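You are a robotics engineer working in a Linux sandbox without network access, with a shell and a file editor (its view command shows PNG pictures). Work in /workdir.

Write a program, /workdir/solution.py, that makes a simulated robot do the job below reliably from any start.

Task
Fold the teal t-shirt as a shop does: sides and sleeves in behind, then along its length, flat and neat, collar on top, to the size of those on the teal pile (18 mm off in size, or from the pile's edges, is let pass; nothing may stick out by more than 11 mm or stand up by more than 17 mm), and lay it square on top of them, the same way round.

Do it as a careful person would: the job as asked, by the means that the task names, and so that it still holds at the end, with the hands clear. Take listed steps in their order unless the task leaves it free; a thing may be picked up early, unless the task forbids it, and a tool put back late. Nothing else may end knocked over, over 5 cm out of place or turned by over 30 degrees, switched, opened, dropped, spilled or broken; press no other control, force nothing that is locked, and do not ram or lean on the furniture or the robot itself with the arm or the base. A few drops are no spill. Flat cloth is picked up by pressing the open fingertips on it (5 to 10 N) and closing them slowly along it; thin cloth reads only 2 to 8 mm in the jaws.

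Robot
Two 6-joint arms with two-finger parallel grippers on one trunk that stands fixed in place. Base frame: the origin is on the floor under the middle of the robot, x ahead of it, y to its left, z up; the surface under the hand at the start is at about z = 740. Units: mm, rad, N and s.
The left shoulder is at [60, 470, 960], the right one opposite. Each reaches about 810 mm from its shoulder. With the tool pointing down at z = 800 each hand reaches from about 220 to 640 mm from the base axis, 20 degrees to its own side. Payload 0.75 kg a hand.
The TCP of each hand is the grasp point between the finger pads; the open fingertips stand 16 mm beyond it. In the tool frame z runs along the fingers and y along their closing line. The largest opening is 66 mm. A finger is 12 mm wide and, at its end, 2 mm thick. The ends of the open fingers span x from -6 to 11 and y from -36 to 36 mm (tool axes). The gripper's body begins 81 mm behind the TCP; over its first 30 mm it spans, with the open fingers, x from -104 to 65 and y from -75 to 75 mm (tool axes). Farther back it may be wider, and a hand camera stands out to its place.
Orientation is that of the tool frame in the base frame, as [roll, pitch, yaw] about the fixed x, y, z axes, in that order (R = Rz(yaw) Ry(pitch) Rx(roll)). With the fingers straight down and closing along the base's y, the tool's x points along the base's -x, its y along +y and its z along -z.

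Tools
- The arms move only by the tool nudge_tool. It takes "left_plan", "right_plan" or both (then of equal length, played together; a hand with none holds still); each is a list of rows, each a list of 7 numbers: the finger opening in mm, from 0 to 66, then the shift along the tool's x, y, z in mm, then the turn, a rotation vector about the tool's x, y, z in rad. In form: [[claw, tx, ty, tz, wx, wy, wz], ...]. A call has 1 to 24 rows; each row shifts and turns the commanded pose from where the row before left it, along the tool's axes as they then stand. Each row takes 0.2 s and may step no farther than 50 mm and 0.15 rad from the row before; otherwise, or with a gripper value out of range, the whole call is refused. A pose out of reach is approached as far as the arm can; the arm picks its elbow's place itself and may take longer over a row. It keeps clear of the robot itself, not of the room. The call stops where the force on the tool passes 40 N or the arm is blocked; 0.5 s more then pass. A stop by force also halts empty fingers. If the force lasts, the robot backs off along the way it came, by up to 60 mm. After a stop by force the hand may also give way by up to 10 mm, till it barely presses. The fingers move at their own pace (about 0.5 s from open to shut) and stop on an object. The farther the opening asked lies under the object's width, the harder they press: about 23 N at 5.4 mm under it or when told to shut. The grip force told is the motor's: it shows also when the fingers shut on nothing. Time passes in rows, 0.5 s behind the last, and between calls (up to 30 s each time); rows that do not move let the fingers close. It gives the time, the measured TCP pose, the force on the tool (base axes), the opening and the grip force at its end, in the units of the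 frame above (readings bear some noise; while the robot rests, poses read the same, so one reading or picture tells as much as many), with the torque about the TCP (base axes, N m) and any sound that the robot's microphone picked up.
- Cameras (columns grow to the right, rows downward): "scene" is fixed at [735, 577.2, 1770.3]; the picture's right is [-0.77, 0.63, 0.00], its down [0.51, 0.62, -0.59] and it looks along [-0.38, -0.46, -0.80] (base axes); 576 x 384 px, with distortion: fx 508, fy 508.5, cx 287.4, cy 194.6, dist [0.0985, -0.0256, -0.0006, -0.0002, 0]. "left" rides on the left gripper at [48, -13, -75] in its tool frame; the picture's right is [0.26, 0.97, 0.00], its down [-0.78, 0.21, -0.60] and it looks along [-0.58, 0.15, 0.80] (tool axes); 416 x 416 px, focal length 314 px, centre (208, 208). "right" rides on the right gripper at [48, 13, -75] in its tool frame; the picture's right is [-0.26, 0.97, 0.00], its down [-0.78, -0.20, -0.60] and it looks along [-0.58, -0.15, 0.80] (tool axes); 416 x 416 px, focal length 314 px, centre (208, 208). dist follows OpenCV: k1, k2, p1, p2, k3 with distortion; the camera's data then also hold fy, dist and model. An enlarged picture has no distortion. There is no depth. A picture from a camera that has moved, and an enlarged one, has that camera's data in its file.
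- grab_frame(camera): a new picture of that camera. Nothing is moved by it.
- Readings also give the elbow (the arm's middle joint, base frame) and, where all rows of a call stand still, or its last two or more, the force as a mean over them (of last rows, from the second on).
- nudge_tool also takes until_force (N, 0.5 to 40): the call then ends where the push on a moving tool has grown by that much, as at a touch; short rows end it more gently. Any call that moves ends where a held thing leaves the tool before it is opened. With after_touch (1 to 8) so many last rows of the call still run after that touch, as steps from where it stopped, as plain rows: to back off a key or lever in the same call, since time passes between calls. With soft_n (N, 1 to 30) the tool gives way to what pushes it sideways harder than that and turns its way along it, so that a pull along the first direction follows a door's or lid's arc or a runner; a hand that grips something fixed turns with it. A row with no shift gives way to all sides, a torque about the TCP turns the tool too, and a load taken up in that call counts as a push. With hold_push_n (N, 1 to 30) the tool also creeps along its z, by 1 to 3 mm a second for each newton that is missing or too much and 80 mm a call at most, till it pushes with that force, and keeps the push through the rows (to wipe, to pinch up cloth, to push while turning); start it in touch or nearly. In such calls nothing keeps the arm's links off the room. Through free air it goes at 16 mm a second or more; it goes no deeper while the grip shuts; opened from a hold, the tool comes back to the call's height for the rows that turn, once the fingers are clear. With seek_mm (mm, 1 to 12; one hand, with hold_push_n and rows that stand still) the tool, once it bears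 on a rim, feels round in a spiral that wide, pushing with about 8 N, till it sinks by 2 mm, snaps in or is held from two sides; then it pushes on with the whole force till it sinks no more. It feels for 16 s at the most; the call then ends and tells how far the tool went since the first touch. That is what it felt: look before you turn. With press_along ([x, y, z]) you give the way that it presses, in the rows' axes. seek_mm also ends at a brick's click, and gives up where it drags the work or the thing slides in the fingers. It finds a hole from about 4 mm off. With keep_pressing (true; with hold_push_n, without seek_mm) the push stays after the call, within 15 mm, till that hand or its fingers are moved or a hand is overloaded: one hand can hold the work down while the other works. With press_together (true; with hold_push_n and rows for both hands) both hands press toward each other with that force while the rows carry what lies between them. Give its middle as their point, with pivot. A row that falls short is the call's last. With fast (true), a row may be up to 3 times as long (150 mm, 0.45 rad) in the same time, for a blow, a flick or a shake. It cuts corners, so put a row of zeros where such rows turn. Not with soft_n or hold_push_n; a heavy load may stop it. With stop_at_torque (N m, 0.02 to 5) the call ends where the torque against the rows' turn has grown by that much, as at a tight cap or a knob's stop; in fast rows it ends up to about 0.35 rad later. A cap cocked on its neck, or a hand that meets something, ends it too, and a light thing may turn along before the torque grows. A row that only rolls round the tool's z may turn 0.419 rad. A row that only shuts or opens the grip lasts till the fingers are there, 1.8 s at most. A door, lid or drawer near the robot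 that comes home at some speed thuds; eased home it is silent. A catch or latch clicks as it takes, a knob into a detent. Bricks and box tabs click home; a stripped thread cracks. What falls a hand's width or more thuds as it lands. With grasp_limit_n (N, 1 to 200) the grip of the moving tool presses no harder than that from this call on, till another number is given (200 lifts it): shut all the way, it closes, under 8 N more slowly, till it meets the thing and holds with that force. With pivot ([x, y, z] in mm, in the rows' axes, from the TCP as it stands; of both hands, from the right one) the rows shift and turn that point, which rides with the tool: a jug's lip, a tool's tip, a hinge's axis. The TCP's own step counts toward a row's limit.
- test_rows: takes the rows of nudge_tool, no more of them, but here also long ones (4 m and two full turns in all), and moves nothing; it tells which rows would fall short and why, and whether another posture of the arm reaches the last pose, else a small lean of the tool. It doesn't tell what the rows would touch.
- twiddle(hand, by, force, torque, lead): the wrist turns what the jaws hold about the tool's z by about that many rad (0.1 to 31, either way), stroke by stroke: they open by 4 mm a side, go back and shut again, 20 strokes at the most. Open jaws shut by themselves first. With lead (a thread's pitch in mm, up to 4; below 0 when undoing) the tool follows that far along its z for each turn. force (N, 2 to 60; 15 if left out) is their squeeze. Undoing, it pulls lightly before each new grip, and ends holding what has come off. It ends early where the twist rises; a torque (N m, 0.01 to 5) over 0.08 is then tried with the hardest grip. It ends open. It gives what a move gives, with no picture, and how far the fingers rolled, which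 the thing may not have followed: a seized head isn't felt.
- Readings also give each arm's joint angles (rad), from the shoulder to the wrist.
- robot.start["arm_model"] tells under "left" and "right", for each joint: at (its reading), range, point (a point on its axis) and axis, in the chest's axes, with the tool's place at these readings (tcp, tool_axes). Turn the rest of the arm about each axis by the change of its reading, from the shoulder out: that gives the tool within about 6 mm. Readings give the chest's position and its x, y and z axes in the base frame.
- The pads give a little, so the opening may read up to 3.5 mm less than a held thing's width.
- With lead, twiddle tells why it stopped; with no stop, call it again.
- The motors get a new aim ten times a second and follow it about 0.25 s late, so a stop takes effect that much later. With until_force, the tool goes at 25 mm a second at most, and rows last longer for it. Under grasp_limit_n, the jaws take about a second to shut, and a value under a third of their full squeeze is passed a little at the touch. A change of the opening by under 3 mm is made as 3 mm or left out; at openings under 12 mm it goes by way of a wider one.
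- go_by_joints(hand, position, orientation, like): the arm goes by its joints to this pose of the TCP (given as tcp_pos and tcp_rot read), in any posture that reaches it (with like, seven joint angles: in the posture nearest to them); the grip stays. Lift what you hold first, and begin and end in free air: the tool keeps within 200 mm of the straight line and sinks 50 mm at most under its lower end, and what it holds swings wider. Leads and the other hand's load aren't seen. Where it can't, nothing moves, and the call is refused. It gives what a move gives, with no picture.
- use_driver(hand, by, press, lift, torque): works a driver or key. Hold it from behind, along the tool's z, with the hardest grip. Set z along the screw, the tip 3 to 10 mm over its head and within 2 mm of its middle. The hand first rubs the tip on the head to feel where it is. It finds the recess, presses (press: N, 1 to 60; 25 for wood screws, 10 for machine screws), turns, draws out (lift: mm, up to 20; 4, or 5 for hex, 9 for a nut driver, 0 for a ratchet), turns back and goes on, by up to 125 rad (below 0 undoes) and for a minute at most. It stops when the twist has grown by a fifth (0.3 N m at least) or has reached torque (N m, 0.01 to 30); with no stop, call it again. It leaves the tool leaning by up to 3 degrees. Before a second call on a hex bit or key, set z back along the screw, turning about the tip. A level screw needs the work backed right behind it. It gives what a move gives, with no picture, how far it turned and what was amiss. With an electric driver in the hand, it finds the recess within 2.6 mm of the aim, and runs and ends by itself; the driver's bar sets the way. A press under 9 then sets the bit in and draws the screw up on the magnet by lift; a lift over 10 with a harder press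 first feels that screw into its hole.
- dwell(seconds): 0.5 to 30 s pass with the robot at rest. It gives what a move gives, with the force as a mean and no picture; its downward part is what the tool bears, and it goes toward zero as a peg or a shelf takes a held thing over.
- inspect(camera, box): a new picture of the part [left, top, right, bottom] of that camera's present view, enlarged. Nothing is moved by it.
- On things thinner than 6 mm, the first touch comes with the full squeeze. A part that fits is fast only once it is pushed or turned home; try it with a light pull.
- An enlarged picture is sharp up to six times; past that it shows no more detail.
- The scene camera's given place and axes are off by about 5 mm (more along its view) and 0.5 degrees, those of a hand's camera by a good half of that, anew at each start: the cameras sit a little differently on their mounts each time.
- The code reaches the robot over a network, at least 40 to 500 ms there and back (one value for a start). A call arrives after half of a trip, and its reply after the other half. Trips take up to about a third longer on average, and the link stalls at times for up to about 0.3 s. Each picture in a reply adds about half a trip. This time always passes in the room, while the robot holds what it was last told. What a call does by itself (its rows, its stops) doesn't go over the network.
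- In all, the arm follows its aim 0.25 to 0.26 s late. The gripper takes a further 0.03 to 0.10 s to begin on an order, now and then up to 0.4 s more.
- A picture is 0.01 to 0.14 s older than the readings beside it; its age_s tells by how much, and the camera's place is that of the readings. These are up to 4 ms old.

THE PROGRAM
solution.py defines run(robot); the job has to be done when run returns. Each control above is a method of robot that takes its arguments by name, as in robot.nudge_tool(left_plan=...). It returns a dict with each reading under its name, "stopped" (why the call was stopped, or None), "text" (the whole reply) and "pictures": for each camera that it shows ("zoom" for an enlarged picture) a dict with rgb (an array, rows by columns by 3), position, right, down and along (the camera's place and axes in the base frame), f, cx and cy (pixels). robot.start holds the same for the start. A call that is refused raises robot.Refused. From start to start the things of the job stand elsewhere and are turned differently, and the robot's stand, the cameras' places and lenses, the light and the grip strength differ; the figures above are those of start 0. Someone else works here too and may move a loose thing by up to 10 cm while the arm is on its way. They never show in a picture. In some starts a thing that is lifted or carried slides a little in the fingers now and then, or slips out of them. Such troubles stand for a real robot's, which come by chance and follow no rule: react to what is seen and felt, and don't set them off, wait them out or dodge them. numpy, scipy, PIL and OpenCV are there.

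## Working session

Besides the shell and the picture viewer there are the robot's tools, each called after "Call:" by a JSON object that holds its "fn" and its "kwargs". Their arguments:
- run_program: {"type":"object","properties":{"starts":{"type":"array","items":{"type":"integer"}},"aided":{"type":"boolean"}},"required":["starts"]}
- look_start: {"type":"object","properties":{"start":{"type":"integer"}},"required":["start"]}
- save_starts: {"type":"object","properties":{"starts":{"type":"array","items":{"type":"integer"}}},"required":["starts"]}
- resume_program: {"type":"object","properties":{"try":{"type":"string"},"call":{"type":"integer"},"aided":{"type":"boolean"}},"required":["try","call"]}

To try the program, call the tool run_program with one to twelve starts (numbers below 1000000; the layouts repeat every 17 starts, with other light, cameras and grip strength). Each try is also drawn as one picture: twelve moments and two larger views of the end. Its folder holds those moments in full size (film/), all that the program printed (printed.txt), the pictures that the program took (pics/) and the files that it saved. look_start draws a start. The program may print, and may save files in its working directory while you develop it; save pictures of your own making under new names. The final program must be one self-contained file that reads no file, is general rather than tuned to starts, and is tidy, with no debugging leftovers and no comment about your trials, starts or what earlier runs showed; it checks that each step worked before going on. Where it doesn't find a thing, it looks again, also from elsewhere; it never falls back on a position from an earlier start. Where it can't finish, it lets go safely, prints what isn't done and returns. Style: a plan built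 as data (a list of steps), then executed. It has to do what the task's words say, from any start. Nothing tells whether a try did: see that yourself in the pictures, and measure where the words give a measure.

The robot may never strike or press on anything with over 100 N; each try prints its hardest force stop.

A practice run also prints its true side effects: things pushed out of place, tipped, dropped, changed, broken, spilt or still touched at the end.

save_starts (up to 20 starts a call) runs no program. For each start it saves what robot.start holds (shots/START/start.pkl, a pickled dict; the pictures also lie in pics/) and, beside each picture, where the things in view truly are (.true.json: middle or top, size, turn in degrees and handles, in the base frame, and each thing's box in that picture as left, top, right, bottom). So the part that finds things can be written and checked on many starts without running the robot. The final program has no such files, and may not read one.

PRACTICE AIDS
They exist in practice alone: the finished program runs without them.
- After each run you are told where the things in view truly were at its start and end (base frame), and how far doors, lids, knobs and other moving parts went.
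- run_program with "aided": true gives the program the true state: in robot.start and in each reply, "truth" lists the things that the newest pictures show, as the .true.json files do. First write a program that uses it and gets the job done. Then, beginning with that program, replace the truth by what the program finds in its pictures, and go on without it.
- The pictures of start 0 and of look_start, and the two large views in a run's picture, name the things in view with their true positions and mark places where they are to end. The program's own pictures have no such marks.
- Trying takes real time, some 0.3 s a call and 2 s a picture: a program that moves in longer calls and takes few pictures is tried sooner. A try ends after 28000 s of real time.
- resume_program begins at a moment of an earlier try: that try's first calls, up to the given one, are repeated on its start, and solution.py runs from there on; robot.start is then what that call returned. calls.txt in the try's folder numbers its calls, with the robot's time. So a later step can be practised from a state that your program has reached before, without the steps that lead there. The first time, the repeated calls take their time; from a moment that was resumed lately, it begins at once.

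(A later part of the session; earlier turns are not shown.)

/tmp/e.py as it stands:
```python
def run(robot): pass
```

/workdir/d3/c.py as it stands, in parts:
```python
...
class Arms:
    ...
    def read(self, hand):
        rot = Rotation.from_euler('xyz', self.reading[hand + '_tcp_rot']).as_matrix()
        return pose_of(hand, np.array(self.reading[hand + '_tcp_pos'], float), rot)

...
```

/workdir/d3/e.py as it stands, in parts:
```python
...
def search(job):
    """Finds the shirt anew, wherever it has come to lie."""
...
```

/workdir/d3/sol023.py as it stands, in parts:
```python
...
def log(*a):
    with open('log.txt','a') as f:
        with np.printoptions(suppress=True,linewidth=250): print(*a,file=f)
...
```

View /tmp/b.png

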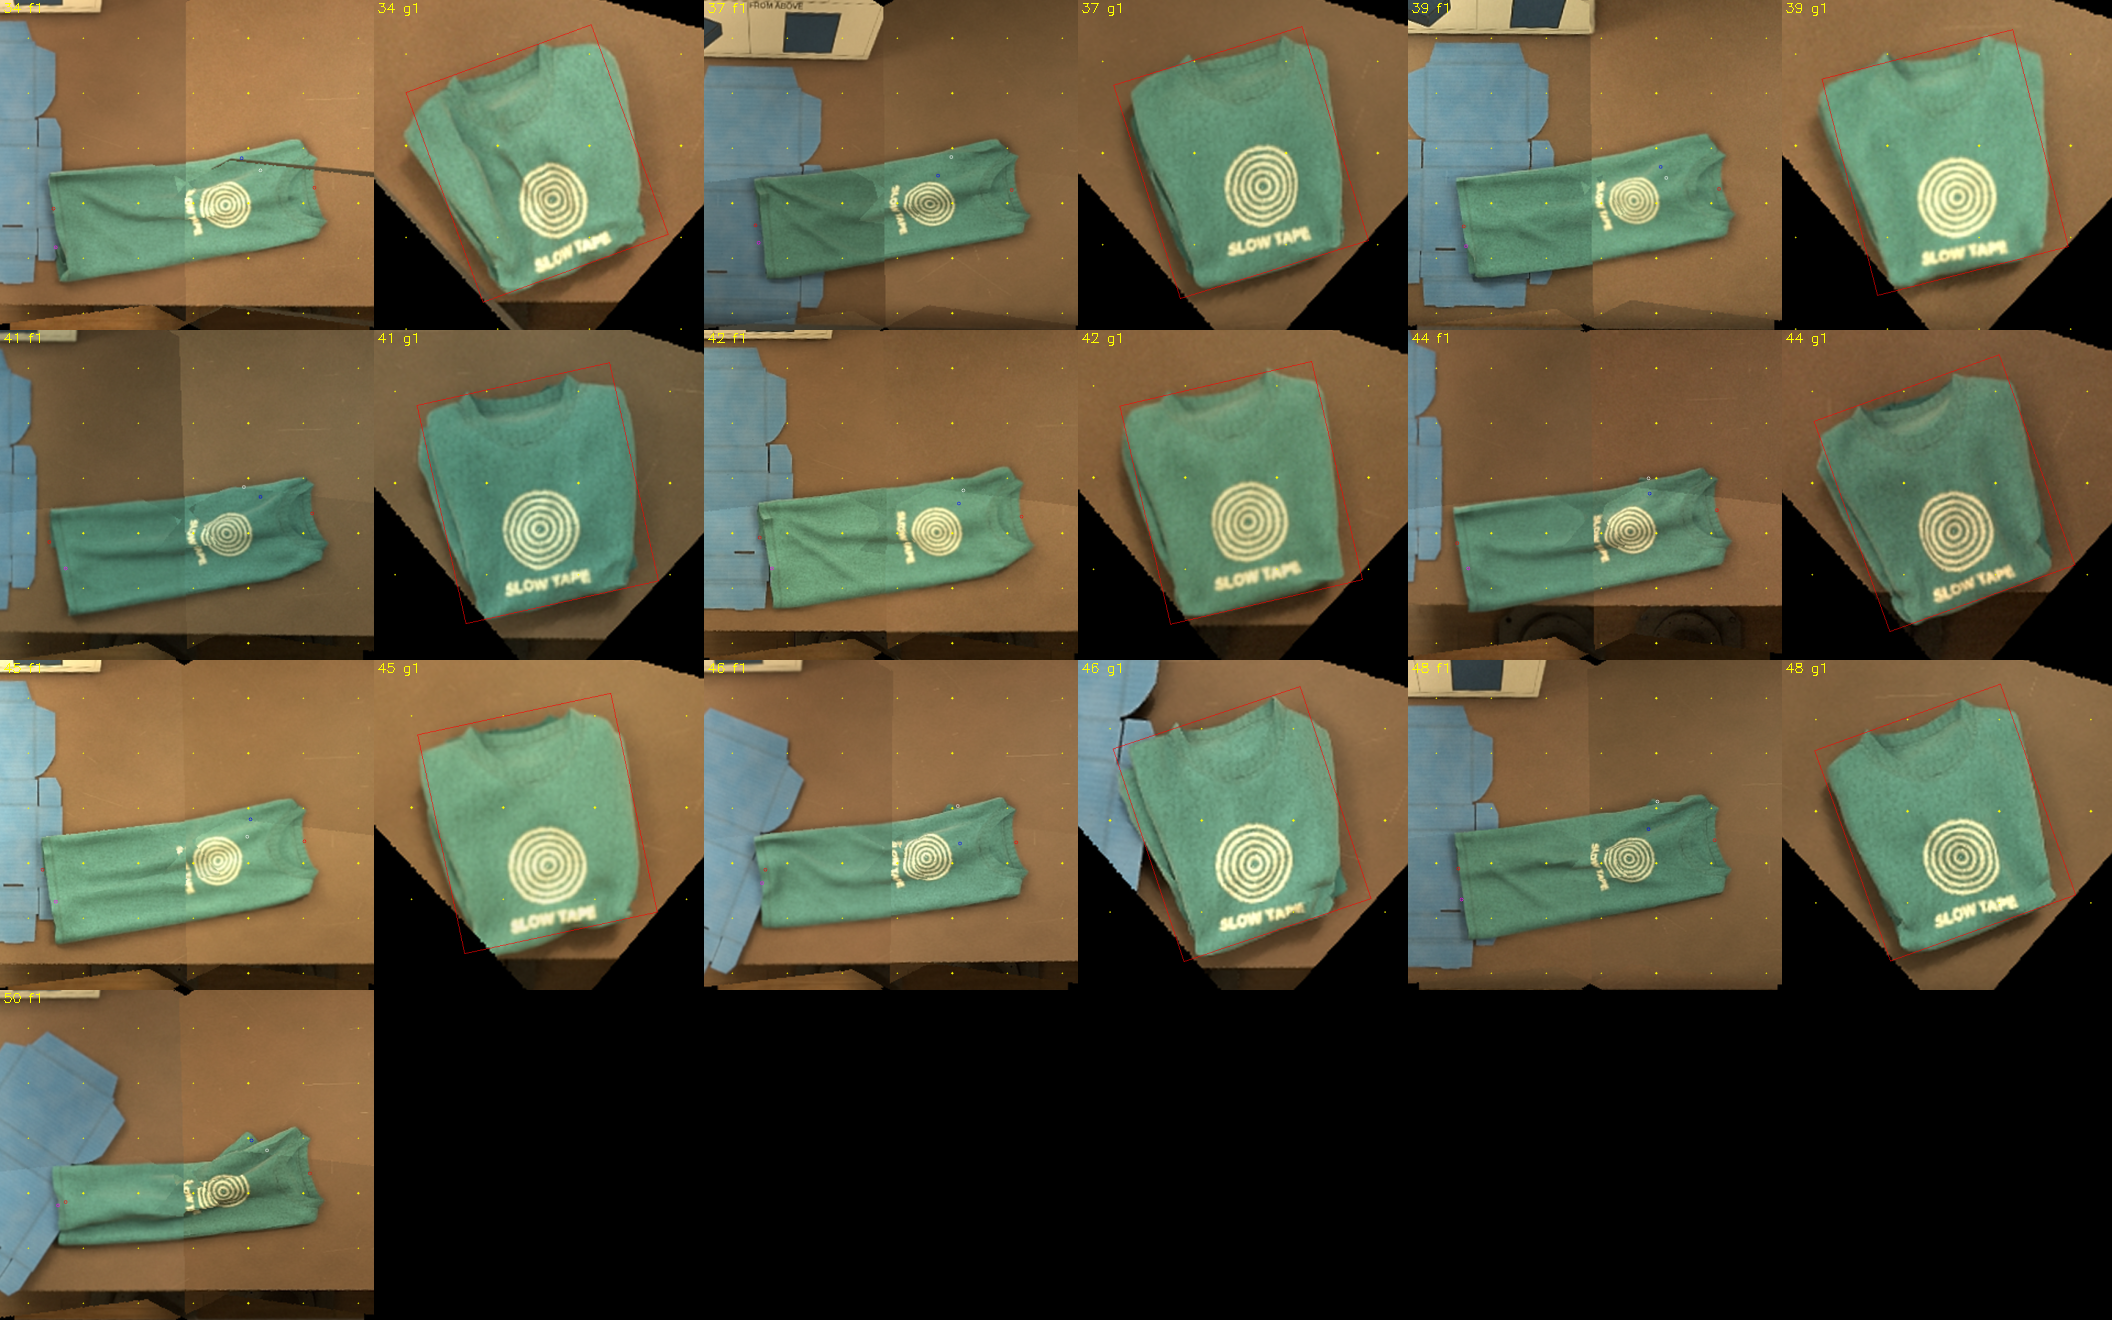

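View /tmp/a.png

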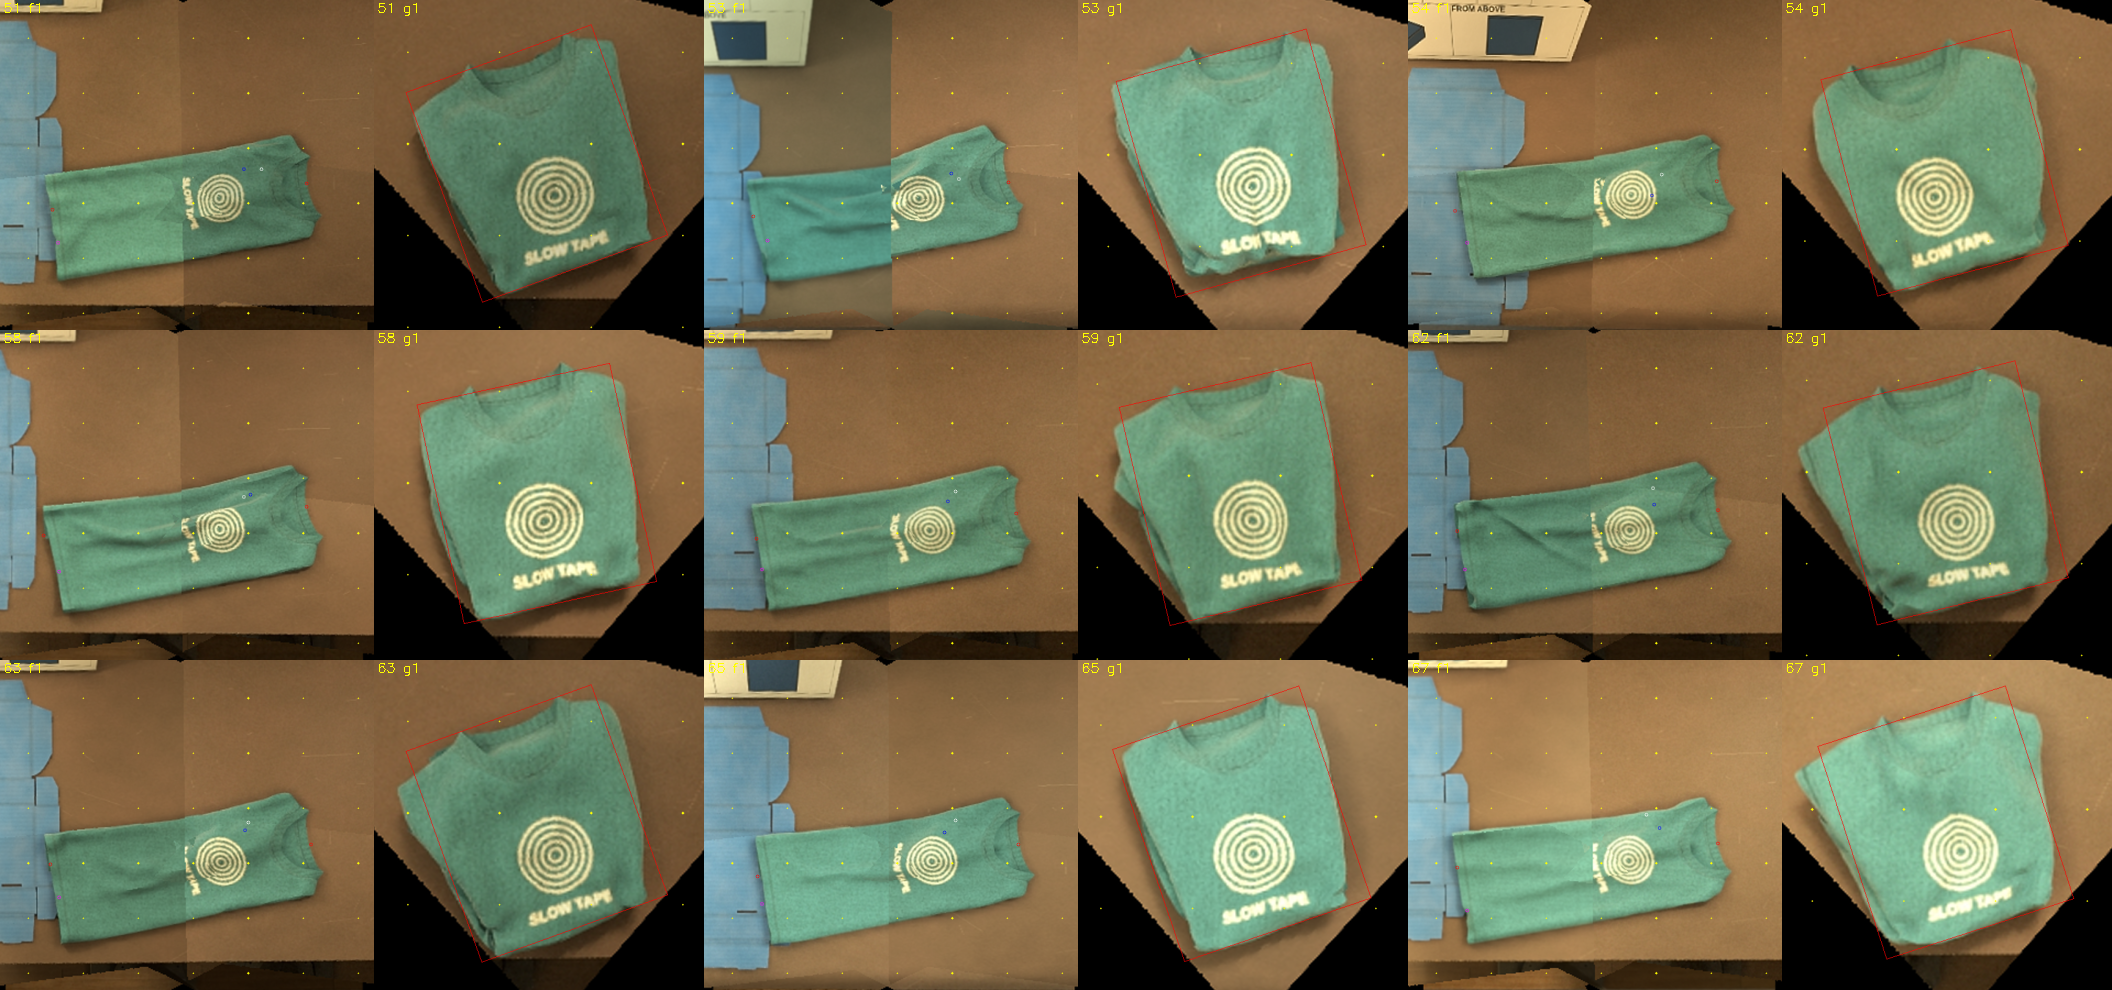

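```bash
cd /workdir; cat > fl.py <<'E'
import sys,re,numpy as np,glob
for d in sorted(glob.glob('runs/02[0-9]_start*'))+sorted(glob.glob('runs/019_start*')):
    try: L=open(d+'/log.txt').read().split('\n')
    except: continue
    i=next((k for k,l in enumerate(L) if l.startswith('STEP fold the shirt')),None)
    if i is None: continue
    j=next((k for k,l in enumerate(L) if l.startswith('PACKET g1')),None)
    if j is None: continue
    pm=[re.sub(r'\s+',' ',l[14:]) for l in L[i:j] if 'pinch miss' in l]
    gaps=[re.findall(r'gap ([\d.]+)',l) for l in L[i:j] if l.startswith(' t ')]
    f1=[l for l in L if l.startswith('F1')][0]; w=[float(x) for x in re.findall(r'\[([^\]]*)\]',f1)[2].split()]
    P=re.findall(r'\[([^\]]*)\]',L[j]); r=[float(x) for x in P[2].split()]; l=[float(x) for x in P[3].split()]
    keep=re.search(r"'keep': (\d)",L[0]); 
    print(d[5:],'k',keep and keep[1],'strip',int(w[0]),int(w[2]),int(w[8]),int(w[-1]),'R',int(min(r)),'L',int(max(l)),'W',int(max(np.array(l)-r)),'fold',int(l[0]-r[0]),'|',*pm,'|',gaps[-6] if len(gaps)>6 else '', re.search(r'emblem.*',L[j])[0])
E
python3 fl.py
```

```text
023_start34 k 0 strip 182 180 178 196 R -118 L 123 W 241 fold 177 | left [2.2 0.3 5.1] gap 7.2 right [-1.6 6.9 8.6] gap 7.2 | ['4.1', '3.6'] emblem [-45.  -2.]
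023_start37 k 1 strip 178 173 170 181 R -120 L 102 W 220 fold 177 | left [0.3 0.2 1.6] gap 7.0 right [0.6 6.9 4.3] gap 5.5 | ['4.0', '4.6'] emblem [-31. -14.]
023_start39 k 0 strip 188 187 181 182 R -127 L 119 W 246 fold 182 | left [ 1.6 -1.6 3.1] gap 8.0 right [4.6 6.1 8. ] gap 6.7 | ['6.8', '4.0'] emblem [-41.  -3.]
023_start41 k 0 strip 167 173 174 191 R -116 L 119 W 235 fold 181 | left [ 3.8 -0.3 0.1] gap 6.2 right [4.6 8.4 2.5] gap 7.2 | ['5.6', '6.2'] emblem [-39.   5.]
023_start42 k 1 strip 176 181 189 192 R -110 L 117 W 227 fold 186 | left [ 2.8 -1. 3.7] gap 6.6 right [3.7 4.8 5.6] gap 8.7 | ['6.0', '7.5'] emblem [-33.  -2.]
023_start44 k 1 strip 176 176 178 191 R -109 L 120 W 229 fold 183 | left [ 4.4 -1.4 3.3] gap 6.8 right [3.9 6.9 7.3] gap 7.9 | ['3.6', '7.2'] emblem [-43.   2.]
023_start45 k 0 strip 184 182 181 193 R -110 L 114 W 224 fold 190 | left [ 2. 0.4 -0.5] gap 6.5 right [4.8 3.2 4.7] gap 7.1 | ['5.9', '6.5'] emblem [-49.  -1.]
023_start46 k 0 strip 178 177 169 170 R -120 L 112 W 232 fold 178 | left [2.8 1.5 3. ] gap 5.7 right [2.2 5.5 4.4] gap 6.4 | ['5.5', '4.8'] emblem [-45.   1.]
023_start48 k 1 strip 183 188 186 194 R -110 L 103 W 213 fold 178 | left [1.8 1.6 2.1] gap 6.6 right [0.9 5.3 5.8] gap 9.0 | ['5.1', '5.1'] emblem [-42.  -4.]
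024_start51 k None strip 190 187 190 189 R -123 L 109 W 231 fold 185 | left [3.1 0.3 3.9] gap 7.9 right [2.2 5.4 6.3] gap 8.3 | ['6.5', '7.2'] emblem [-40.  -7.]
024_start53 k None strip 197 193 182 188 R -121 L 119 W 239 fold 178 | left [0.1 1.7 1.2] gap 6.3 right [1.7 5.5 6.9] gap 8.0 | ['3.4', '7.1'] emblem [-27.  -7.]
024_start54 k None strip 181 188 177 193 R -118 L 129 W 247 fold 186 | left [ 4.6 -0.3 1.9] gap 6.1 right [1.3 7. 4.3] gap 7.0 | ['4.2', '3.6'] emblem [-33.  20.]
024_start58 k None strip 187 185 178 195 R -116 L 115 W 226 fold 188 | left [3.2 2.1 1.4] gap 5.2 right [2.4 4.9 3.4] gap 8.0 | ['4.7', '3.4'] emblem [-31.  -2.]
024_start59 k None strip 183 185 180 193 R -114 L 129 W 238 fold 180 | left [2.6 0.9 4.2] gap 8.8 right [2.4 4.2 8.3] gap 6.8 | ['7.0', '5.8'] emblem [-31.  -5.]
024_start62 k None strip 192 189 185 196 R -118 L 143 W 261 fold 191 | left [3.4 2.1 1.3] gap 8.2 right [1.4 5.8 5.7] gap 6.6 | ['3.6', '3.0'] emblem [-34.  -4.]
024_start63 k None strip 192 185 185 197 R -120 L 132 W 252 fold 193 | left [4. 0.3 2.3] gap 3.4 right [3.2 4.6 4.4] gap 8.1 left [2.7 0.1 2.1] gap 5.0 | ['4.5', '3.6'] emblem [-40.  -7.]
024_start65 k None strip 182 182 180 196 R -115 L 105 W 217 fold 181 | left [ 2. -1.2 2.1] gap 7.5 right [2.2 6.2 5. ] gap 7.1 | ['4.8', '6.1'] emblem [-35.  -2.]
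024_start67 k None strip 184 176 186 201 R -128 L 140 W 258 fold 198 | left [1.5 0.4 3.7] gap 7.2 right [3.9 4.5 4.2] gap 8.0 | ['3.2', '4.4'] emblem [-36.  -5.]
019_start17 k None strip 180 184 185 195 R -117 L 109 W 226 fold 185 | left [ 0. -1.4 6.3] gap 5.5 right [4.2 5.2 4.5] gap 4.2 right [3.7 3.7 4.9] gap 7.6 | ['4.6', '6.9'] emblem [-44.  -2.]
019_start18 k None strip 191 186 187 201 R -137 L 121 W 258 fold 192 | left [ 1.4 -0.6 2.1] gap 8.2 right [1.9 5.7 4.4] gap 4.1 right [3.3 1.9 4.5] gap 6.9 | ['7.3', '6.3'] emblem [-38.  -2.]
019_start19 k None strip 200 196 192 203 R -109 L 116 W 225 fold 188 | left [4.7 1.5 4. ] gap 7.1 right [0. 2.9 3.8] gap 6.9 | ['3.6', '6.5'] emblem [-29.   1.]
019_start21 k None strip 185 184 182 188 R -104 L 116 W 218 fold 188 | left [ 1.9 -0.9 4.5] gap 4.8 right [-1.7 4.5 8.4] gap 8.5 | ['4.4', '4.6'] emblem [-43.  14.]
019_start22 k None strip 193 191 194 204 R -160 L 90 W 248 fold 196 | left [2.4 1.1 3.7] gap 7.1 right [3.3 2.5 4.1] gap 8.2 | ['3.7', '6.8'] emblem None
019_start23 k None strip 191 189 184 192 R -126 L 159 W 285 fold 193 | left [ 0.4 -1.4 3.9] gap 7.2 right [5.1 3. 5.3] gap 8.5 | ['3.6', '7.5'] emblem [-39.  -6.]
019_start26 k None strip 199 195 190 206 R -131 L 113 W 244 fold 192 | left [ 0. -2.4 2.3] gap 8.0 right [3.4 6. 3. ] gap 6.6 | ['4.2', '6.3'] emblem [-39.   2.]
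019_start28 k None strip 201 201 193 197 R -114 L 94 W 207 fold 166 | left [ 1.8 -0.8 3.5] gap 6.7 right [1.3 2.2 5.2] gap 6.1 | ['3.5', '4.1'] emblem [-75.  -9.]
019_start30 k None strip 193 191 189 196 R -103 L 126 W 229 fold 187 | left [3.3 1.4 3.9] gap 7.8 right [3.1 4.7 6.1] gap 7.8 | ['4.3', '6.6'] emblem [-39.  13.]
019_start32 k None strip 196 188 183 202 R -114 L 115 W 228 fold 183 | left [ 2. -1. 5.4] gap 5.9 right [3.1 3.1 5.9] gap 4.4 right [2.9 0.6 5.9] gap 8.9 | ['3.3', '5.2'] emblem [-49.  -5.]
019_start33 k None strip 199 197 196 201 R -119 L 115 W 234 fold 192 | left [ 2.2 -0. 3.4] gap 7.7 right [2.9 4.8 2.6] gap 7.3 | ['3.9', '4.2'] emblem [-36.   5.]
```

```bash
cd /workdir; awk '/STEP fold the shirt/,/PACKET g1/' runs/024_start62/log.txt | cut -c1-260; awk '/STEP fold the shirt/,/PACKET g1/' runs/024_start65/log.txt | cut -c1-260; diff d3/e023.py d3/e.py | grep -n -i -E "fold_onto|chest|half|keep|crease|grasp" | head -30
```

```text
STEP fold the shirt along its length onto the pile
TAKE left [447. 137.] (array([452.5 , 138.66, 758.74,  -0.39,  -0.11,  -2.87]), np.False_, [0])
TAKE right [333. 114.] (array([322.44, 111.78, 756.03,   0.71,   0.12,   0.17]), np.False_, [0])
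 t 287.5   | l [493. 150. 913.] [-0.33 -0.13 -2.85] err [1. 4. 4.] F [-4.4, 3.2, -1.1] gap 47.9 | r [285. 103. 908.] [0.71 0.12 0.17] err [ 2. -2.  2.] F [-0.7, -5.6, -0.4] gap 47.9
 t 289.0   | l [457. 144. 784.] [-0.37 -0.11 -2.86] err [5. 2. 7.] F [0.2, -0.7, 1.3] gap 47.9 | r [320. 106. 775.] [0.71 0.12 0.18] err [ 2. -2.  1.] F [-1.1, -6.2, 2.1] gap 47.9
 t 296.4   | l [456. 141. 760.] [-0.37 -0.12 -2.86] err [9. 2. 5.] F [-1.9, 2.6, 10.0] gap 8.2 | r [324. 117. 761.] [0.73 0.14 0.17] err [9. 7. 3.] F [-3.9, -7.0, 10.9] gap 6.6
   pinch miss left [3.4 2.1 1.3] gap 8.2
   pinch miss right [1.4 5.8 5.7] gap 6.6
PAIR [392.  129.3] 117.4 0.169
FOLD skew -0.004 length 250 end [ 277. -274.]
HANG 236
TILT -0.15
 t 298.2   | l [452. 145. 811.] [-0.38 -0.1  -2.86] err [ -1.   5. -14.] F [-0.3, 0.7, -0.8] gap 4.0 | r [327. 118. 800.] [0.73 0.12 0.19] err [  0.  -0. -22.] F [1.3, 6.1, -2.4] gap 5.6
 t 303.4   | l [ 486. -150. 1031.] [ 0.53 -0.99 -1.31] err [ 3.  2. -8.] F [-3.7, 5.7, -1.0] gap 3.6 | r [ 527. -282. 1031.] [-0.32  1.09  1.84] err [ 2.  1. -9.] F [-4.8, 1.1, -1.4] gap 3.0
 t 304.3   | l [ 486. -149. 1023.] [ 0.52 -0.98 -1.3 ] err [  6.   1. -26.] F [5.8, -6.3, -0.1] gap 3.6 | r [ 526. -286. 1033.] [-0.32  1.08  1.84] err [  2.   2. -16.] F [-1.6, -0.2, -0.9] gap 3.0
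 t 307.4   | l [ 294. -195.  835.] [ 0.25 -0.55 -1.3 ] err [  6.   6. -12.] F [-3.0, 6.3, 0.3] gap 3.6 | r [ 339. -326.  837.] [-0.14  0.73  1.86] err [ 9.  8. -4.] F [0.7, -0.5, 0.9] gap 3.0
 t 308.4   | l [ 258. -211.  823.] [ 0.05 -0.64 -1.3 ] err [ 4.  3. -4.] F [0.4, -0.6, 1.7] gap 3.6 | r [ 302. -339.  815.] [-0.32  0.67  1.87] err [14.  7. -3.] F [1.4, 0.2, 1.8] gap 3.0
 t 309.3   | l [ 258. -209.  816.] [ 0.04 -0.63 -1.3 ] err [ 2.  2. -4.] F [-1.2, 1.8, 0.7] gap 3.6 | r [ 296. -339.  814.] [-0.34  0.67  1.86] err [12.  7. -5.] F [2.6, -0.2, 1.9] gap 3.0
 t 310.7   | l [ 253. -209.  811.] [ 0.05 -0.62 -1.29] err [16.  7. -9.] F [0.2, 1.8, 1.8] gap 44.2 | r [ 272. -343.  810.] [-0.34  0.67  1.86] err [ 8.  8. -8.] F [2.9, 0.1, -0.8] gap 44.2
 t 312.3   | l [ 242. -211.  917.] [ 0.05 -0.68 -1.3 ] err [  5.   4. -33.] F [-0.4, 0.3, -1.2] gap 44.2 | r [ 264. -347.  936.] [-0.36  0.67  1.86] err [ -1.   4. -12.] F [-1.4, 0.6, -1.9] gap 43.9
 t 316.8   | l [ 379.    6. 1066.] [ 0.22 -0.3  -0.98] err [ -1.  -2. -14.] F [-0.6, 1.2, -2.2] gap 44.2 | r [ 381. -512. 1061.] [ 0.37 -0.02 -0.12] err [  1.  -0. -19.] F [0.1, 0.1, -2.1] gap 43.9
STEP check the folded shirt
 t 321.1   | l [ 360.  329. 1060.] [ 0.36 -0.16 -0.44] err [ 0. -1. -0.] F [2.5, -1.8, 0.6] gap 44.2 | r [ 398. -235. 1172.] [ 0.58  0.67 -2.03] err [  3.  -4. -12.] F [-1.4, -1.1, -2.1] gap 43.9
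 t 322.1   | r [ 399. -234. 1174.] [ 0.58  0.68 -2.04] err [  4.  -3. -10.] F [-0.9, -1.0, -0.3] gap 66.0
  view 38 right
PACKET g1 [ 377.31 -251.86    0.24] len [-123.  121.] edges [ -89.  -99. -104. -107. -113. -118. -111.] [102. 111. 118. 125. 135. 143. 139.] emblem [-34.  -4.]
STEP fold the shirt along its length onto the pile
TAKE left [439. 124.] (array([445.21, 125.89, 758.74,  -0.39,  -0.11,  -2.87]), np.False_, [0])
TAKE right [325. 101.] (array([315.09,  99.26, 756.03,   0.71,   0.12,   0.17]), np.False_, [0])
 t 285.9   | l [482. 136. 912.] [-0.33 -0.16 -2.86] err [-2.  3.  4.] F [-4.8, 2.8, -0.1] gap 47.9 | r [281.  93. 908.] [0.72 0.12 0.17] err [5. 0. 2.] F [-0.5, -4.8, -0.2] gap 47.9
 t 287.3   | l [444. 128. 783.] [-0.38 -0.11 -2.86] err [-0. -1.  6.] F [0.1, 0.9, 1.3] gap 47.9 | r [314.  96. 775.] [0.71 0.12 0.18] err [4. 1. 1.] F [-1.1, -4.6, 1.0] gap 47.9
 t 295.3   | l [447. 125. 761.] [-0.38 -0.12 -2.87] err [ 2. -5.  5.] F [-1.5, 0.6, 10.1] gap 7.5 | r [317. 105. 761.] [0.74 0.14 0.17] err [12. 10.  3.] F [-1.8, -2.5, 10.8] gap 7.1
   pinch miss left [ 2.  -1.2  2.1] gap 7.5
   pinch miss right [2.2 6.2 5. ] gap 7.1
PAIR [384.5 115.1] 114.6 0.138
FOLD skew -0.033 length 248 end [ 295. -284.]
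HANG 236
TILT 0.0
 t 296.6   | l [442. 128. 811.] [-0.4  -0.11 -2.87] err [ -3.   3. -13.] F [0.9, -1.3, -2.2] gap 6.5 | r [325. 104. 795.] [0.73 0.11 0.19] err [  5.  -2. -27.] F [0.1, -0.2, -1.7] gap 6.5
 t 302.1   | l [ 491. -143. 1032.] [ 0.57 -0.98 -1.22] err [-1.  2. -7.] F [-3.9, 6.1, -1.5] gap 4.8 | r [ 548. -269. 1030.] [-0.4   1.07  1.91] err [  6.   3. -10.] F [-5.4, -0.2, -0.4] gap 6.1
 t 303.0   | l [ 492. -143. 1037.] [ 0.57 -0.98 -1.22] err [-0.  2. -9.] F [-3.6, 3.8, -1.1] gap 4.8 | r [ 545. -271. 1029.] [-0.41  1.06  1.92] err [  9.   7. -21.] F [5.3, 0.7, -0.4] gap 6.1
 t 306.1   | l [ 311. -209.  839.] [ 0.32 -0.65 -1.22] err [4. 2. 1.] F [-0.6, -0.9, 1.1] gap 4.4 | r [ 353. -335.  836.] [-0.21  0.71  1.93] err [ 8.  7. -8.] F [2.2, 0.6, -1.0] gap 6.1
 t 307.1   | l [ 278. -218.  813.] [ 0.25 -0.65 -1.21] err [11.  4. -1.] F [-0.6, 7.0, 2.7] gap 4.8 | r [ 320. -346.  818.] [-0.25  0.69  1.94] err [10.  8. -5.] F [0.8, -0.1, 0.9] gap 6.1
 t 307.9   | l [ 275. -221.  810.] [ 0.26 -0.67 -1.2 ] err [15.  5. -6.] F [3.1, -4.1, 3.2] gap 4.8 | r [ 318. -347.  816.] [-0.24  0.69  1.94] err [10.  8. -4.] F [1.1, 0.4, 0.9] gap 6.1
 t 309.4   | l [ 246. -229.  812.] [ 0.24 -0.66 -1.22] err [ 5.  3. -4.] F [-0.5, 3.0, 1.1] gap 43.5 | r [ 297. -354.  812.] [-0.26  0.69  1.93] err [ 8.  8. -8.] F [2.5, 0.3, -0.3] gap 43.9
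 t 310.8   | l [ 245. -229.  919.] [ 0.26 -0.73 -1.21] err [  3.   3. -26.] F [0.5, -3.1, -1.3] gap 43.5 | r [ 292. -356.  938.] [-0.27  0.69  1.93] err [  3.   6. -12.] F [-0.5, 0.5, -2.1] gap 43.9
 t 315.4   | l [ 377.    6. 1066.] [ 0.21 -0.31 -0.97] err [ -3.  -1. -14.] F [-1.0, 0.8, -1.7] gap 43.5 | r [ 384. -511. 1066.] [ 0.38 -0.03 -0.14] err [  4.   2. -14.] F [0.9, 0.0, -0.1] gap 43.9
STEP check the folded shirt
 t 319.7   | l [ 359.  330. 1058.] [ 0.36 -0.17 -0.44] err [-1. -0. -2.] F [1.9, -1.0, 1.4] gap 43.5 | r [ 413. -235. 1173.] [ 0.59  0.65 -2.05] err [  3.  -2. -11.] F [-0.9, -1.2, -1.5] gap 43.9
 t 320.7   | r [ 414. -234. 1174.] [ 0.59  0.66 -2.06] err [  4.  -1. -10.] F [-1.1, -0.7, -1.5] gap 66.0
  view 38 right
PACKET g1 [ 392.29 -253.64    0.33] len [-122.  123.] edges [ -91.  -97. -103. -106. -111. -113. -115.] [ 90.  99. 104. 105. 104. 101. 102.] emblem [-35.  -2.]
8:<         self.first_way, self.regrasps, self.on_pile = (0, 1), 1, False
11:>         self.first_grip, self.regrasps, self.on_pile = ('left', (0, 1)), 1, False
69:>         job.regrasps = 2
106:<     arms.grasp(34., {h: pinch_near(h, corners[h] + 17 * up - 14 * s * line, up, angle_of(-s * line)) for h, s in SIDE.items()},
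110:>     arms.grasp(34., poses, dict.fromkeys(HANDS, 6 * up))
130:<     arms.grasp(width, poses, {'left': 6 * along, 'right': -6 * along}, least=2.3)
134:>     arms.grasp(width, poses, {'left': 6 * along, 'right': -6 * along})
157:<     arms.grasp(width, poses, {'left': -6 * along, 'right': 6 * along}, least=2.3)
161:>     arms.grasp(width, poses, {'left': -6 * along, 'right': 6 * along})
177:<     arms, width, place, chest, half = job.arms, V['lw'], job.pile, 243., 58.
179:>     arms, width, place, chest, half = job.arms, 48., job.pile, 248., 58.
181:<     poses = {'left': pinch_near('left', crease + half * line, -line, angle_of(-line) + 0.1, height=4., least_lean=0.4),
182:<              'right': pinch_near('right', crease - half * line - 3.5 * along, line, angle_of(line), height=4., least_lean=0.72)}
184:>     poses = {'left': job.pinch_near('left', crease + half * line, -line, [angle_of(-line) + 0.1], height=4., least_lean=0.4),
185:>              'right': job.pinch_near('right', crease - half * line - 3.5 * along, line, [angle_of(line)], height=4., least_lean=0.72)}
188:<     arms.grasp(width, poses, {h: s * 3 * line for h, s in SIDE.items()}, V['lpush'], least=4.6)
190:>     arms.grasp(width, poses, {h: s * 3 * line for h, s in SIDE.items()}, 9., 4.6)
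192:<     end = place[:2] - forward * (length / 2 - 20) + across(forward) * ((pair.middle - crease) @ line)
194:>     end = place[:2] - forward * (length / 2 - 22) + across(forward) * ((pair.middle - crease) @ line)
196:<     if V['keep']:
197:<         arms.carry(25, **pair(pair.middle, pair.heading, 70, keep=1., slack=6))
201:>     arms.carry(25, **pair(pair.middle, pair.heading, 70, keep=1., slack=6))
319:<         arms.grasp(50., {holder: pinch_near(holder, spot, -way(job.pile[2]), job.pile[2], height=PILE_TOP + 8)},
333:<     job.on_pile, job.regrasps = False, 2
346:>         job.arms.grasp(50., {'right': q}, {'right': -20 * way(place[2])})
353:>     views, job.regrasps = [], 2
```

```bash
cd /workdir; for s in 52 54 56 61 67; do echo "== $s"; ls runs/024_start$s/*.png | xargs -n1 basename | tr '\n' ' '; echo; awk '/^TROUBLE/{on=1} on' runs/024_start$s/log.txt | grep -E "^(STEP|TROUBLE|M2|M4|M5|TAKE|   pinch|  TRUTH)" | sed -E 's/\(array\(//; s/np\.(False|True)_/\1/; s/  +/ /g' | cut -c1-330 | grep -v TRUTH | tail -60; done
```

```text
== 52
f0.png f1.png film.png m0.png m2.png m2_1.png m2_2.png m4.png m4_1.png m5.png m5_1.png r.png r_1.png r_2.png 
TROUBLE tuck in the second side and sleeve test fault f1
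STEP put the shirt down
STEP take the shirt off the pile
STEP slide the pile back
STEP find the shirt again
STEP take the shirt by a corner
TAKE left [490. -71.] [481.56, -66.5 , 752.74, 0.58, -0.3 , -0.47]), False, [0])
TAKE left [488. -76.] [479.96, -71.75, 752.74, 0.57, -0.31, -0.5 ]), False, [0])
 pinch miss left [-0.5 -2.2 9.1] gap 3.0
STEP take the opposite corner
TAKE right [376. 149.] [373.11, 140.07, 753.21, 0.2 , 0.56, 1.22]), False, [0])
 pinch miss right [ 4.5 -2. 7.1] gap 3.0
TAKE left [392. -10.] [391.88, -9.91, 756. , -0. , -0. , -1.66]), False, [0])
 pinch miss left [-3.1 -1.7 2.3] gap 4.5
STEP take both sleeves
M2 right 510.0 194.0
TROUBLE take both sleeves no sleeve trails from the shirt
STEP put the shirt down
STEP take the shirt off the pile
STEP slide the pile back
STEP find the shirt again
STEP take the shirt by a corner
TAKE left [390. 204.] [390.13, 204.09, 756. , -0. , -0. , -1.66]), False, [0])
TAKE left [391. 204.] [390.91, 204.03, 756. , -0. , -0. , -1.63]), False, [0])
 pinch miss left [-2.8 -1.7 1.6] gap 4.5
STEP take the opposite corner
TAKE right [445. 68.] [445.97, 58.83, 753.21, -0.08, 0.59, 1.71]), False, [0])
 pinch miss right [2.8 2.2 5.5] gap 7.2
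TAKE left [324. -18.] [324.34, -18. , 756. , 0. , -0. , -1.56]), False, [0])
 pinch miss left [ 1.1 -0.9 3.3] gap 6.3
STEP take both sleeves
M2 right 380.0 60.0
TAKE right [396. 61.] [392.48, 58.91, 755.5 , 0.23, 0.11, 0.45]), False, [0])
 pinch miss right [ 0.5 -2.3 1.2] gap 5.1
STEP lay the shirt out by its sleeves
M4 331 119932.0 [346. 198.] [ 286. -128.]
STEP lay it flat by its hem
TAKE left [360. 181.] [360.19, 181.15, 756. , -0. , -0. , -1.75]), False, [0])
TAKE right [ 305. -117.] [ 305.25, -117.31, 756. , 0. , 0. , 1.39]), False, [0])
 pinch miss left [-0.6 -1.8 2.8] gap 3.6
 pinch miss right [-0.4 1.1 1.4] gap 3.9
M5 [254. 37.] [ 0.996 -0.085] [331. 331. 333. 337. 339. 340. 341.] 470 None
TROUBLE lay it flat by its hem the shirt lies face down
STEP put the shirt down
STEP take the shirt off the pile
STEP slide the pile back
STEP find the shirt again
STEP take the shirt by a corner
TAKE right [279. 181.] [281.15, 170.5 , 752.24, -0.16, 0.68, 1.8 ]), False, [0])
TAKE right [283. 186.] [285.34, 174.69, 750.56, -0.19, 0.83, 1.79]), False, [0])
 pinch miss right [ 7.2 -0.7 8.2] gap 6.0
STEP take the opposite corner
TAKE left [396. -50.] [396.07, -46.82, 755.68, 0. , -0.2 , -1.57]), False, [0])
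 pinch miss left [ 7.3 -1.6 6.3] gap 5.1
TAKE right [401. 6.] [401.43, 5.99, 756. , -0. , 0. , 1.59]), False, [0])
 pinch miss right [-1.8 0.7 1.9] gap 4.5
== 54
f0.png f1.png film.png g1.png g1z.png g2.png g2z.png m0.png m2.png m2_1.png m4.png m4_1.png m5.png p.png p_1.png p_2.png p_3.png p_4.png r.png 
TROUBLE check the folded shirt stopped in row 6 (right hand): the force on the tool passed its limit at 40 N (the readings are from after the stop); the commanded pose is now the measured one
STEP put the shirt down
STEP take the shirt off the pile
TAKE right [ 438. -176.] [ 437.77, -176.38, 805. , 0. , 0. , 0.26]), False, [0])
 pinch miss right [ 0.5 1.3 -1.6] gap 8.2
STEP slide the pile back
STEP find the shirt again
STEP take the shirt by a corner
TAKE left [412. 230.] [382.84, 199.49, 756. , 0. , 0. , 0.8 ]), False, [7])
TAKE left [414. 230.] [387.48, 197.42, 756. , 0. , 0. , 0.9 ]), False, [7])
 pinch miss left [ 3.8 -1.4 6.2] gap 9.0
STEP take the opposite corner
TAKE right [323. 124.] [322.32, 119.13, 755.29, 0.04, 0.3 , 1.45]), False, [0])
 pinch miss right [ 4.8 -1.6 2.7] gap 4.9
TAKE left [344. 42.] [343.79, 42. , 756. , -0. , -0. , -1.58]), False, [0])
 pinch miss left [-0.6 -0.5 -0.2] gap 4.4
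STEP take both sleeves
M2 right 374.0 66.0
TAKE right [392. 66.] [388.52, 64.81, 755.5 , 0.23, 0.11, 0.44]), False, [0])
 pinch miss right [-5. 1.6 1. ] gap 4.4
STEP lay the shirt out by its sleeves
M4 312 96104.0 [430. 152.] [ 288. -126.]
TROUBLE lay the shirt out by its sleeves the hem does not lie spread
== 56
film.png m0.png m2.png m2_1.png m2_2.png m2_3.png m4.png m4_1.png m4_2.png m5.png r.png r_1.png r_2.png r_3.png 
 pinch miss right [2.6 3.2 4. ] gap 5.0
M2 left 334.0 196.0
TAKE left [350. 202.] [350.13, 202.18, 756. , 0. , -0. , -0.63]), True, [0])
 pinch miss left [ 0.4 -0.1 5.9] gap 3.3
STEP lay the shirt out by its sleeves
M4 347 131980.0 [306. 168.] [ 282. -178.]
STEP lay it flat by its hem
TAKE left [322. 153.] [321.99, 152.86, 756. , -0. , -0. , -1.64]), False, [0])
TAKE right [ 300. -165.] [ 299.93, -165.21, 756. , 0. , 0. , 1.5 ]), False, [0])
 pinch miss left [-1.3 -1.8 3.4] gap 3.0
 pinch miss right [-1. 0.5 1. ] gap 3.6
M5 [256. 29.] [ 0.995 -0.105] [348. 350. 351. 352. 351. 350. 352.] 462 None
TROUBLE lay it flat by its hem the shirt lies face down
STEP put the shirt down
STEP take the shirt off the pile
STEP slide the pile back
STEP find the shirt again
STEP take the shirt by a corner
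TAKE right [285. 179.] [310.16, 149.81, 752.74, -0.16, 0.63, 1.83]), False, [5])
TAKE right [288. 186.] [314.46, 150.85, 753.21, -0.1 , 0.59, 1.74]), False, [6])
 pinch miss right [ 5.1 -0.4 6.9] gap 2.0
STEP take the opposite corner
TAKE left [393. -74.] [393.36, -69.26, 755.29, -0.01, -0.3 , -1.6 ]), False, [0])
 pinch miss left [-0.3 0.1 6.5] gap 2.3
TAKE right [411. 40.] [410.73, 37.44, 755.82, 0.02, 0.15, 1.44]), False, [0])
 pinch miss right [-0.7 0.6 1.2] gap 3.6
STEP take both sleeves
M2 right 418.0 44.0
TAKE right [439. 45.] [434.01, 43.78, 755.03, 0.34, 0.09, 0.26]), False, [0])
 pinch miss right [-0.1 4.9 2. ] gap 3.0
STEP lay the shirt out by its sleeves
M4 385 91504.0 [494. 204.] [ 376. -162.]
TROUBLE lay the shirt out by its sleeves the hem does not lie spread
STEP put the shirt down
STEP take the shirt off the pile
STEP slide the pile back
STEP find the shirt again
STEP take the shirt by a corner
TAKE left [635. 191.] [599.61, 155.37, 753.64, 0.47, 0.28, 0.54]), False, [7])
TAKE left [625. 189.] [598.36, 154.69, 753.64, 0.47, 0.29, 0.55]), False, [6])
 pinch miss left [-0.1 -5.2 11.5] gap 8.2
STEP take the opposite corner
TAKE right [386. 182.] None
TAKE right [383. 189.] None
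TAKE right [380. 197.] None
TAKE right [370. 219.] None
TROUBLE take the opposite corner the fingers did not get a corner of the shirt
STEP put the shirt down
STEP take the shirt off the pile
STEP slide the pile back
STEP find the shirt again
STEP take the shirt by a corner
TAKE left [392. 234.] [392.38, 233.51, 756. , -0. , -0. , -1.96]), False, [0])
TAKE left [395. 230.] [395.23, 230.02, 756. , -0. , -0. , -2.02]), False, [0])
 pinch miss left [-1.3 0.3 6.8] gap 4.3
STEP take the opposite corner
TAKE right [343. 82.] [343.1 , 78.62, 755.68, -0.03, 0.2 , 1.71]), False, [0])
 pinch miss right [ 0.2 -0.8 4.3] gap 7.3
TAKE left [331. -36.] [330.71, -35.85, 756. , 0. , -0. , -1.46]), False, [0])
 pinch miss left [-1.8 -1.7 3.8] gap 6.9
== 61
film.png m0.png m2.png m2_1.png m2_2.png m2_3.png m4.png m4_1.png m5.png r.png r_1.png r_2.png 
 pinch miss left [-0.6 0.1 3.6] gap 4.5
STEP take the opposite corner
TAKE right [419. -0.] [418.87, -0.02, 756. , 0. , 0. , 1.53]), False, [0])
 pinch miss right [-1.7 0.6 3. ] gap 3.8
TAKE left [436. 46.] [436.04, 46.09, 756. , 0. , -0. , -1.49]), False, [0])
 pinch miss left [-0.4 0.1 4.2] gap 5.9
STEP take both sleeves
M2 right 382.0 32.0
TAKE right [399. 34.] [397.93, 33.21, 755.92, 0.09, 0.05, 0.52]), False, [0])
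 pinch miss right [1.5 0. 4. ] gap 3.8
STEP lay the shirt out by its sleeves
M4 337 120840.0 [342. 184.] [ 272. -146.]
STEP lay it flat by its hem
TAKE left [356. 167.] [355.72, 166.78, 756. , -0. , -0. , -1.78]), False, [0])
TAKE right [ 292. -136.] [ 291.54, -135.83, 756. , 0. , 0. , 1.36]), False, [0])
 pinch miss left [-1.4 -0.2 3.7] gap 3.5
 pinch miss right [-1.3 0.3 3.7] gap 3.5
TROUBLE lay it flat by its hem test fault hem
STEP put the shirt down
STEP take the shirt off the pile
STEP slide the pile back
STEP find the shirt again
STEP take the shirt by a corner
TAKE left [404. 176.] [404.44, 176.32, 756. , -0. , -0. , -1.75]), False, [0])
TAKE left [405. 176.] [405.49, 176.16, 756. , -0. , -0. , -1.7 ]), False, [0])
 pinch miss left [-2.7 -0.9 3.1] gap 3.8
STEP take the opposite corner
TAKE right [375. 48.] [374.82, 46.39, 755.92, 0. , 0.1 , 1.53]), False, [0])
 pinch miss right [-3. 1.9 3.9] gap 3.1
TAKE left [389. 50.] [389.13, 50.02, 756. , -0. , -0. , -1.61]), False, [0])
 pinch miss left [-3.2 -2.4 4.1] gap 5.2
STEP take both sleeves
M2 right 330.0 230.0
TAKE right [ 648. -114.] [ 636.28, -113.56, 750.56, 0.85, -0.05, -0.06]), False, [0])
 pinch miss right [-0.7 5.8 11.9] gap 3.8
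M2 left 330.0 222.0
TAKE left [349. 222.] [349.37, 222.08, 756. , 0. , -0. , -0.52]), False, [0])
 pinch miss left [-1.6 0.5 3.2] gap 3.1
STEP lay the shirt out by its sleeves
M4 354 140600.0 [256. 158.] [ 254. -196.]
STEP lay it flat by its hem
TAKE left [273. 144.] [272.92, 143.9 , 756. , -0. , -0. , -1.58]), False, [0])
TAKE right [ 271. -182.] [ 271.08, -182.1 , 756. , 0. , 0. , 1.57]), False, [0])
 pinch miss left [1.4 0.6 3.6] gap 2.8
 pinch miss right [-1.9 -1.1 2.9] gap 3.8
M5 [248. 37.] [ 0.994 -0.108] [355. 353. 351. 352. 351. 352. 350.] 485 None
TROUBLE lay it flat by its hem the shirt lies face down
STEP put the shirt down
STEP take the shirt off the pile
STEP slide the pile back
STEP find the shirt again
STEP take the shirt by a corner
TAKE right [279. 193.] [280.13, 181.94, 751.71, -0.08, 0.75, 1.68]), False, [0])
TAKE right [283. 193.] [283.75, 181.74, 751.71, -0.07, 0.75, 1.66]), False, [0])
 pinch miss right [ 8.4 -0.5 10.3] gap 7.0
STEP take the opposite corner
TAKE left [405. -6.] [404.82, -5.99, 756. , 0. , -0. , -1.54]), False, [0])
 pinch miss left [0.2 0.3 6.7] gap 5.2
TAKE right [423. -0.] [423.4 , -0.84, 755.98, 0. , 0.05, 1.51]), False, [0])
 pinch miss right [-1.4 2.3 3.3] gap 3.1
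== 67
f0.png f1.png film.png g1.png g1z.png g2.png g2z.png m0.png m2.png m2_1.png m2_2.png m4.png m5.png p.png p_1.png p_2.png p_3.png r.png 
TROUBLE check the folded shirt stopped in row 6 (right hand): the force on the tool passed its limit at 40 N (the readings are from after the stop); the commanded pose is now the measured one
STEP put the shirt down
STEP take the shirt off the pile
TAKE right [ 434. -167.] [ 433.75, -167.26, 805. , 0. , 0. , 0.31]), False, [0])
 pinch miss right [-0. -0.6 0.2] gap 6.8
STEP slide the pile back
STEP find the shirt again
STEP take the shirt by a corner
TAKE left [411. 232.] [411.34, 231.97, 756. , -0. , -0. , -2.02]), False, [0])
TAKE left [411. 230.] [411.33, 229.98, 756. , -0. , -0. , -2.02]), False, [0])
 pinch miss left [-2.8 -1.4 3.7] gap 6.0
STEP take the opposite corner
TAKE right [457. 110.] [454.8 , 99.6 , 752.24, 0.18, 0.68, 1.31]), False, [0])
 pinch miss right [ 8.6 -6.5 5.6] gap 6.0
TAKE left [375. 0.] [375.08, 0.18, 756. , -0. , -0. , -1.69]), False, [0])
 pinch miss left [ 1.3 -1.2 3.1] gap 6.0
STEP take both sleeves
M2 right 406.0 152.0
TAKE right [627. -79.] [617.13, -80.62, 752.74, 0.64, 0.09, 0.13]), False, [0])
 pinch miss right [-0.7 5.6 11.1] gap 4.0
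M2 left 406.0 144.0
TAKE left [439. 181.] [438.75, 181.04, 756. , 0. , -0. , -0.36]), False, [0])
 pinch miss left [-2.4 -0.6 3.2] gap 3.6
```

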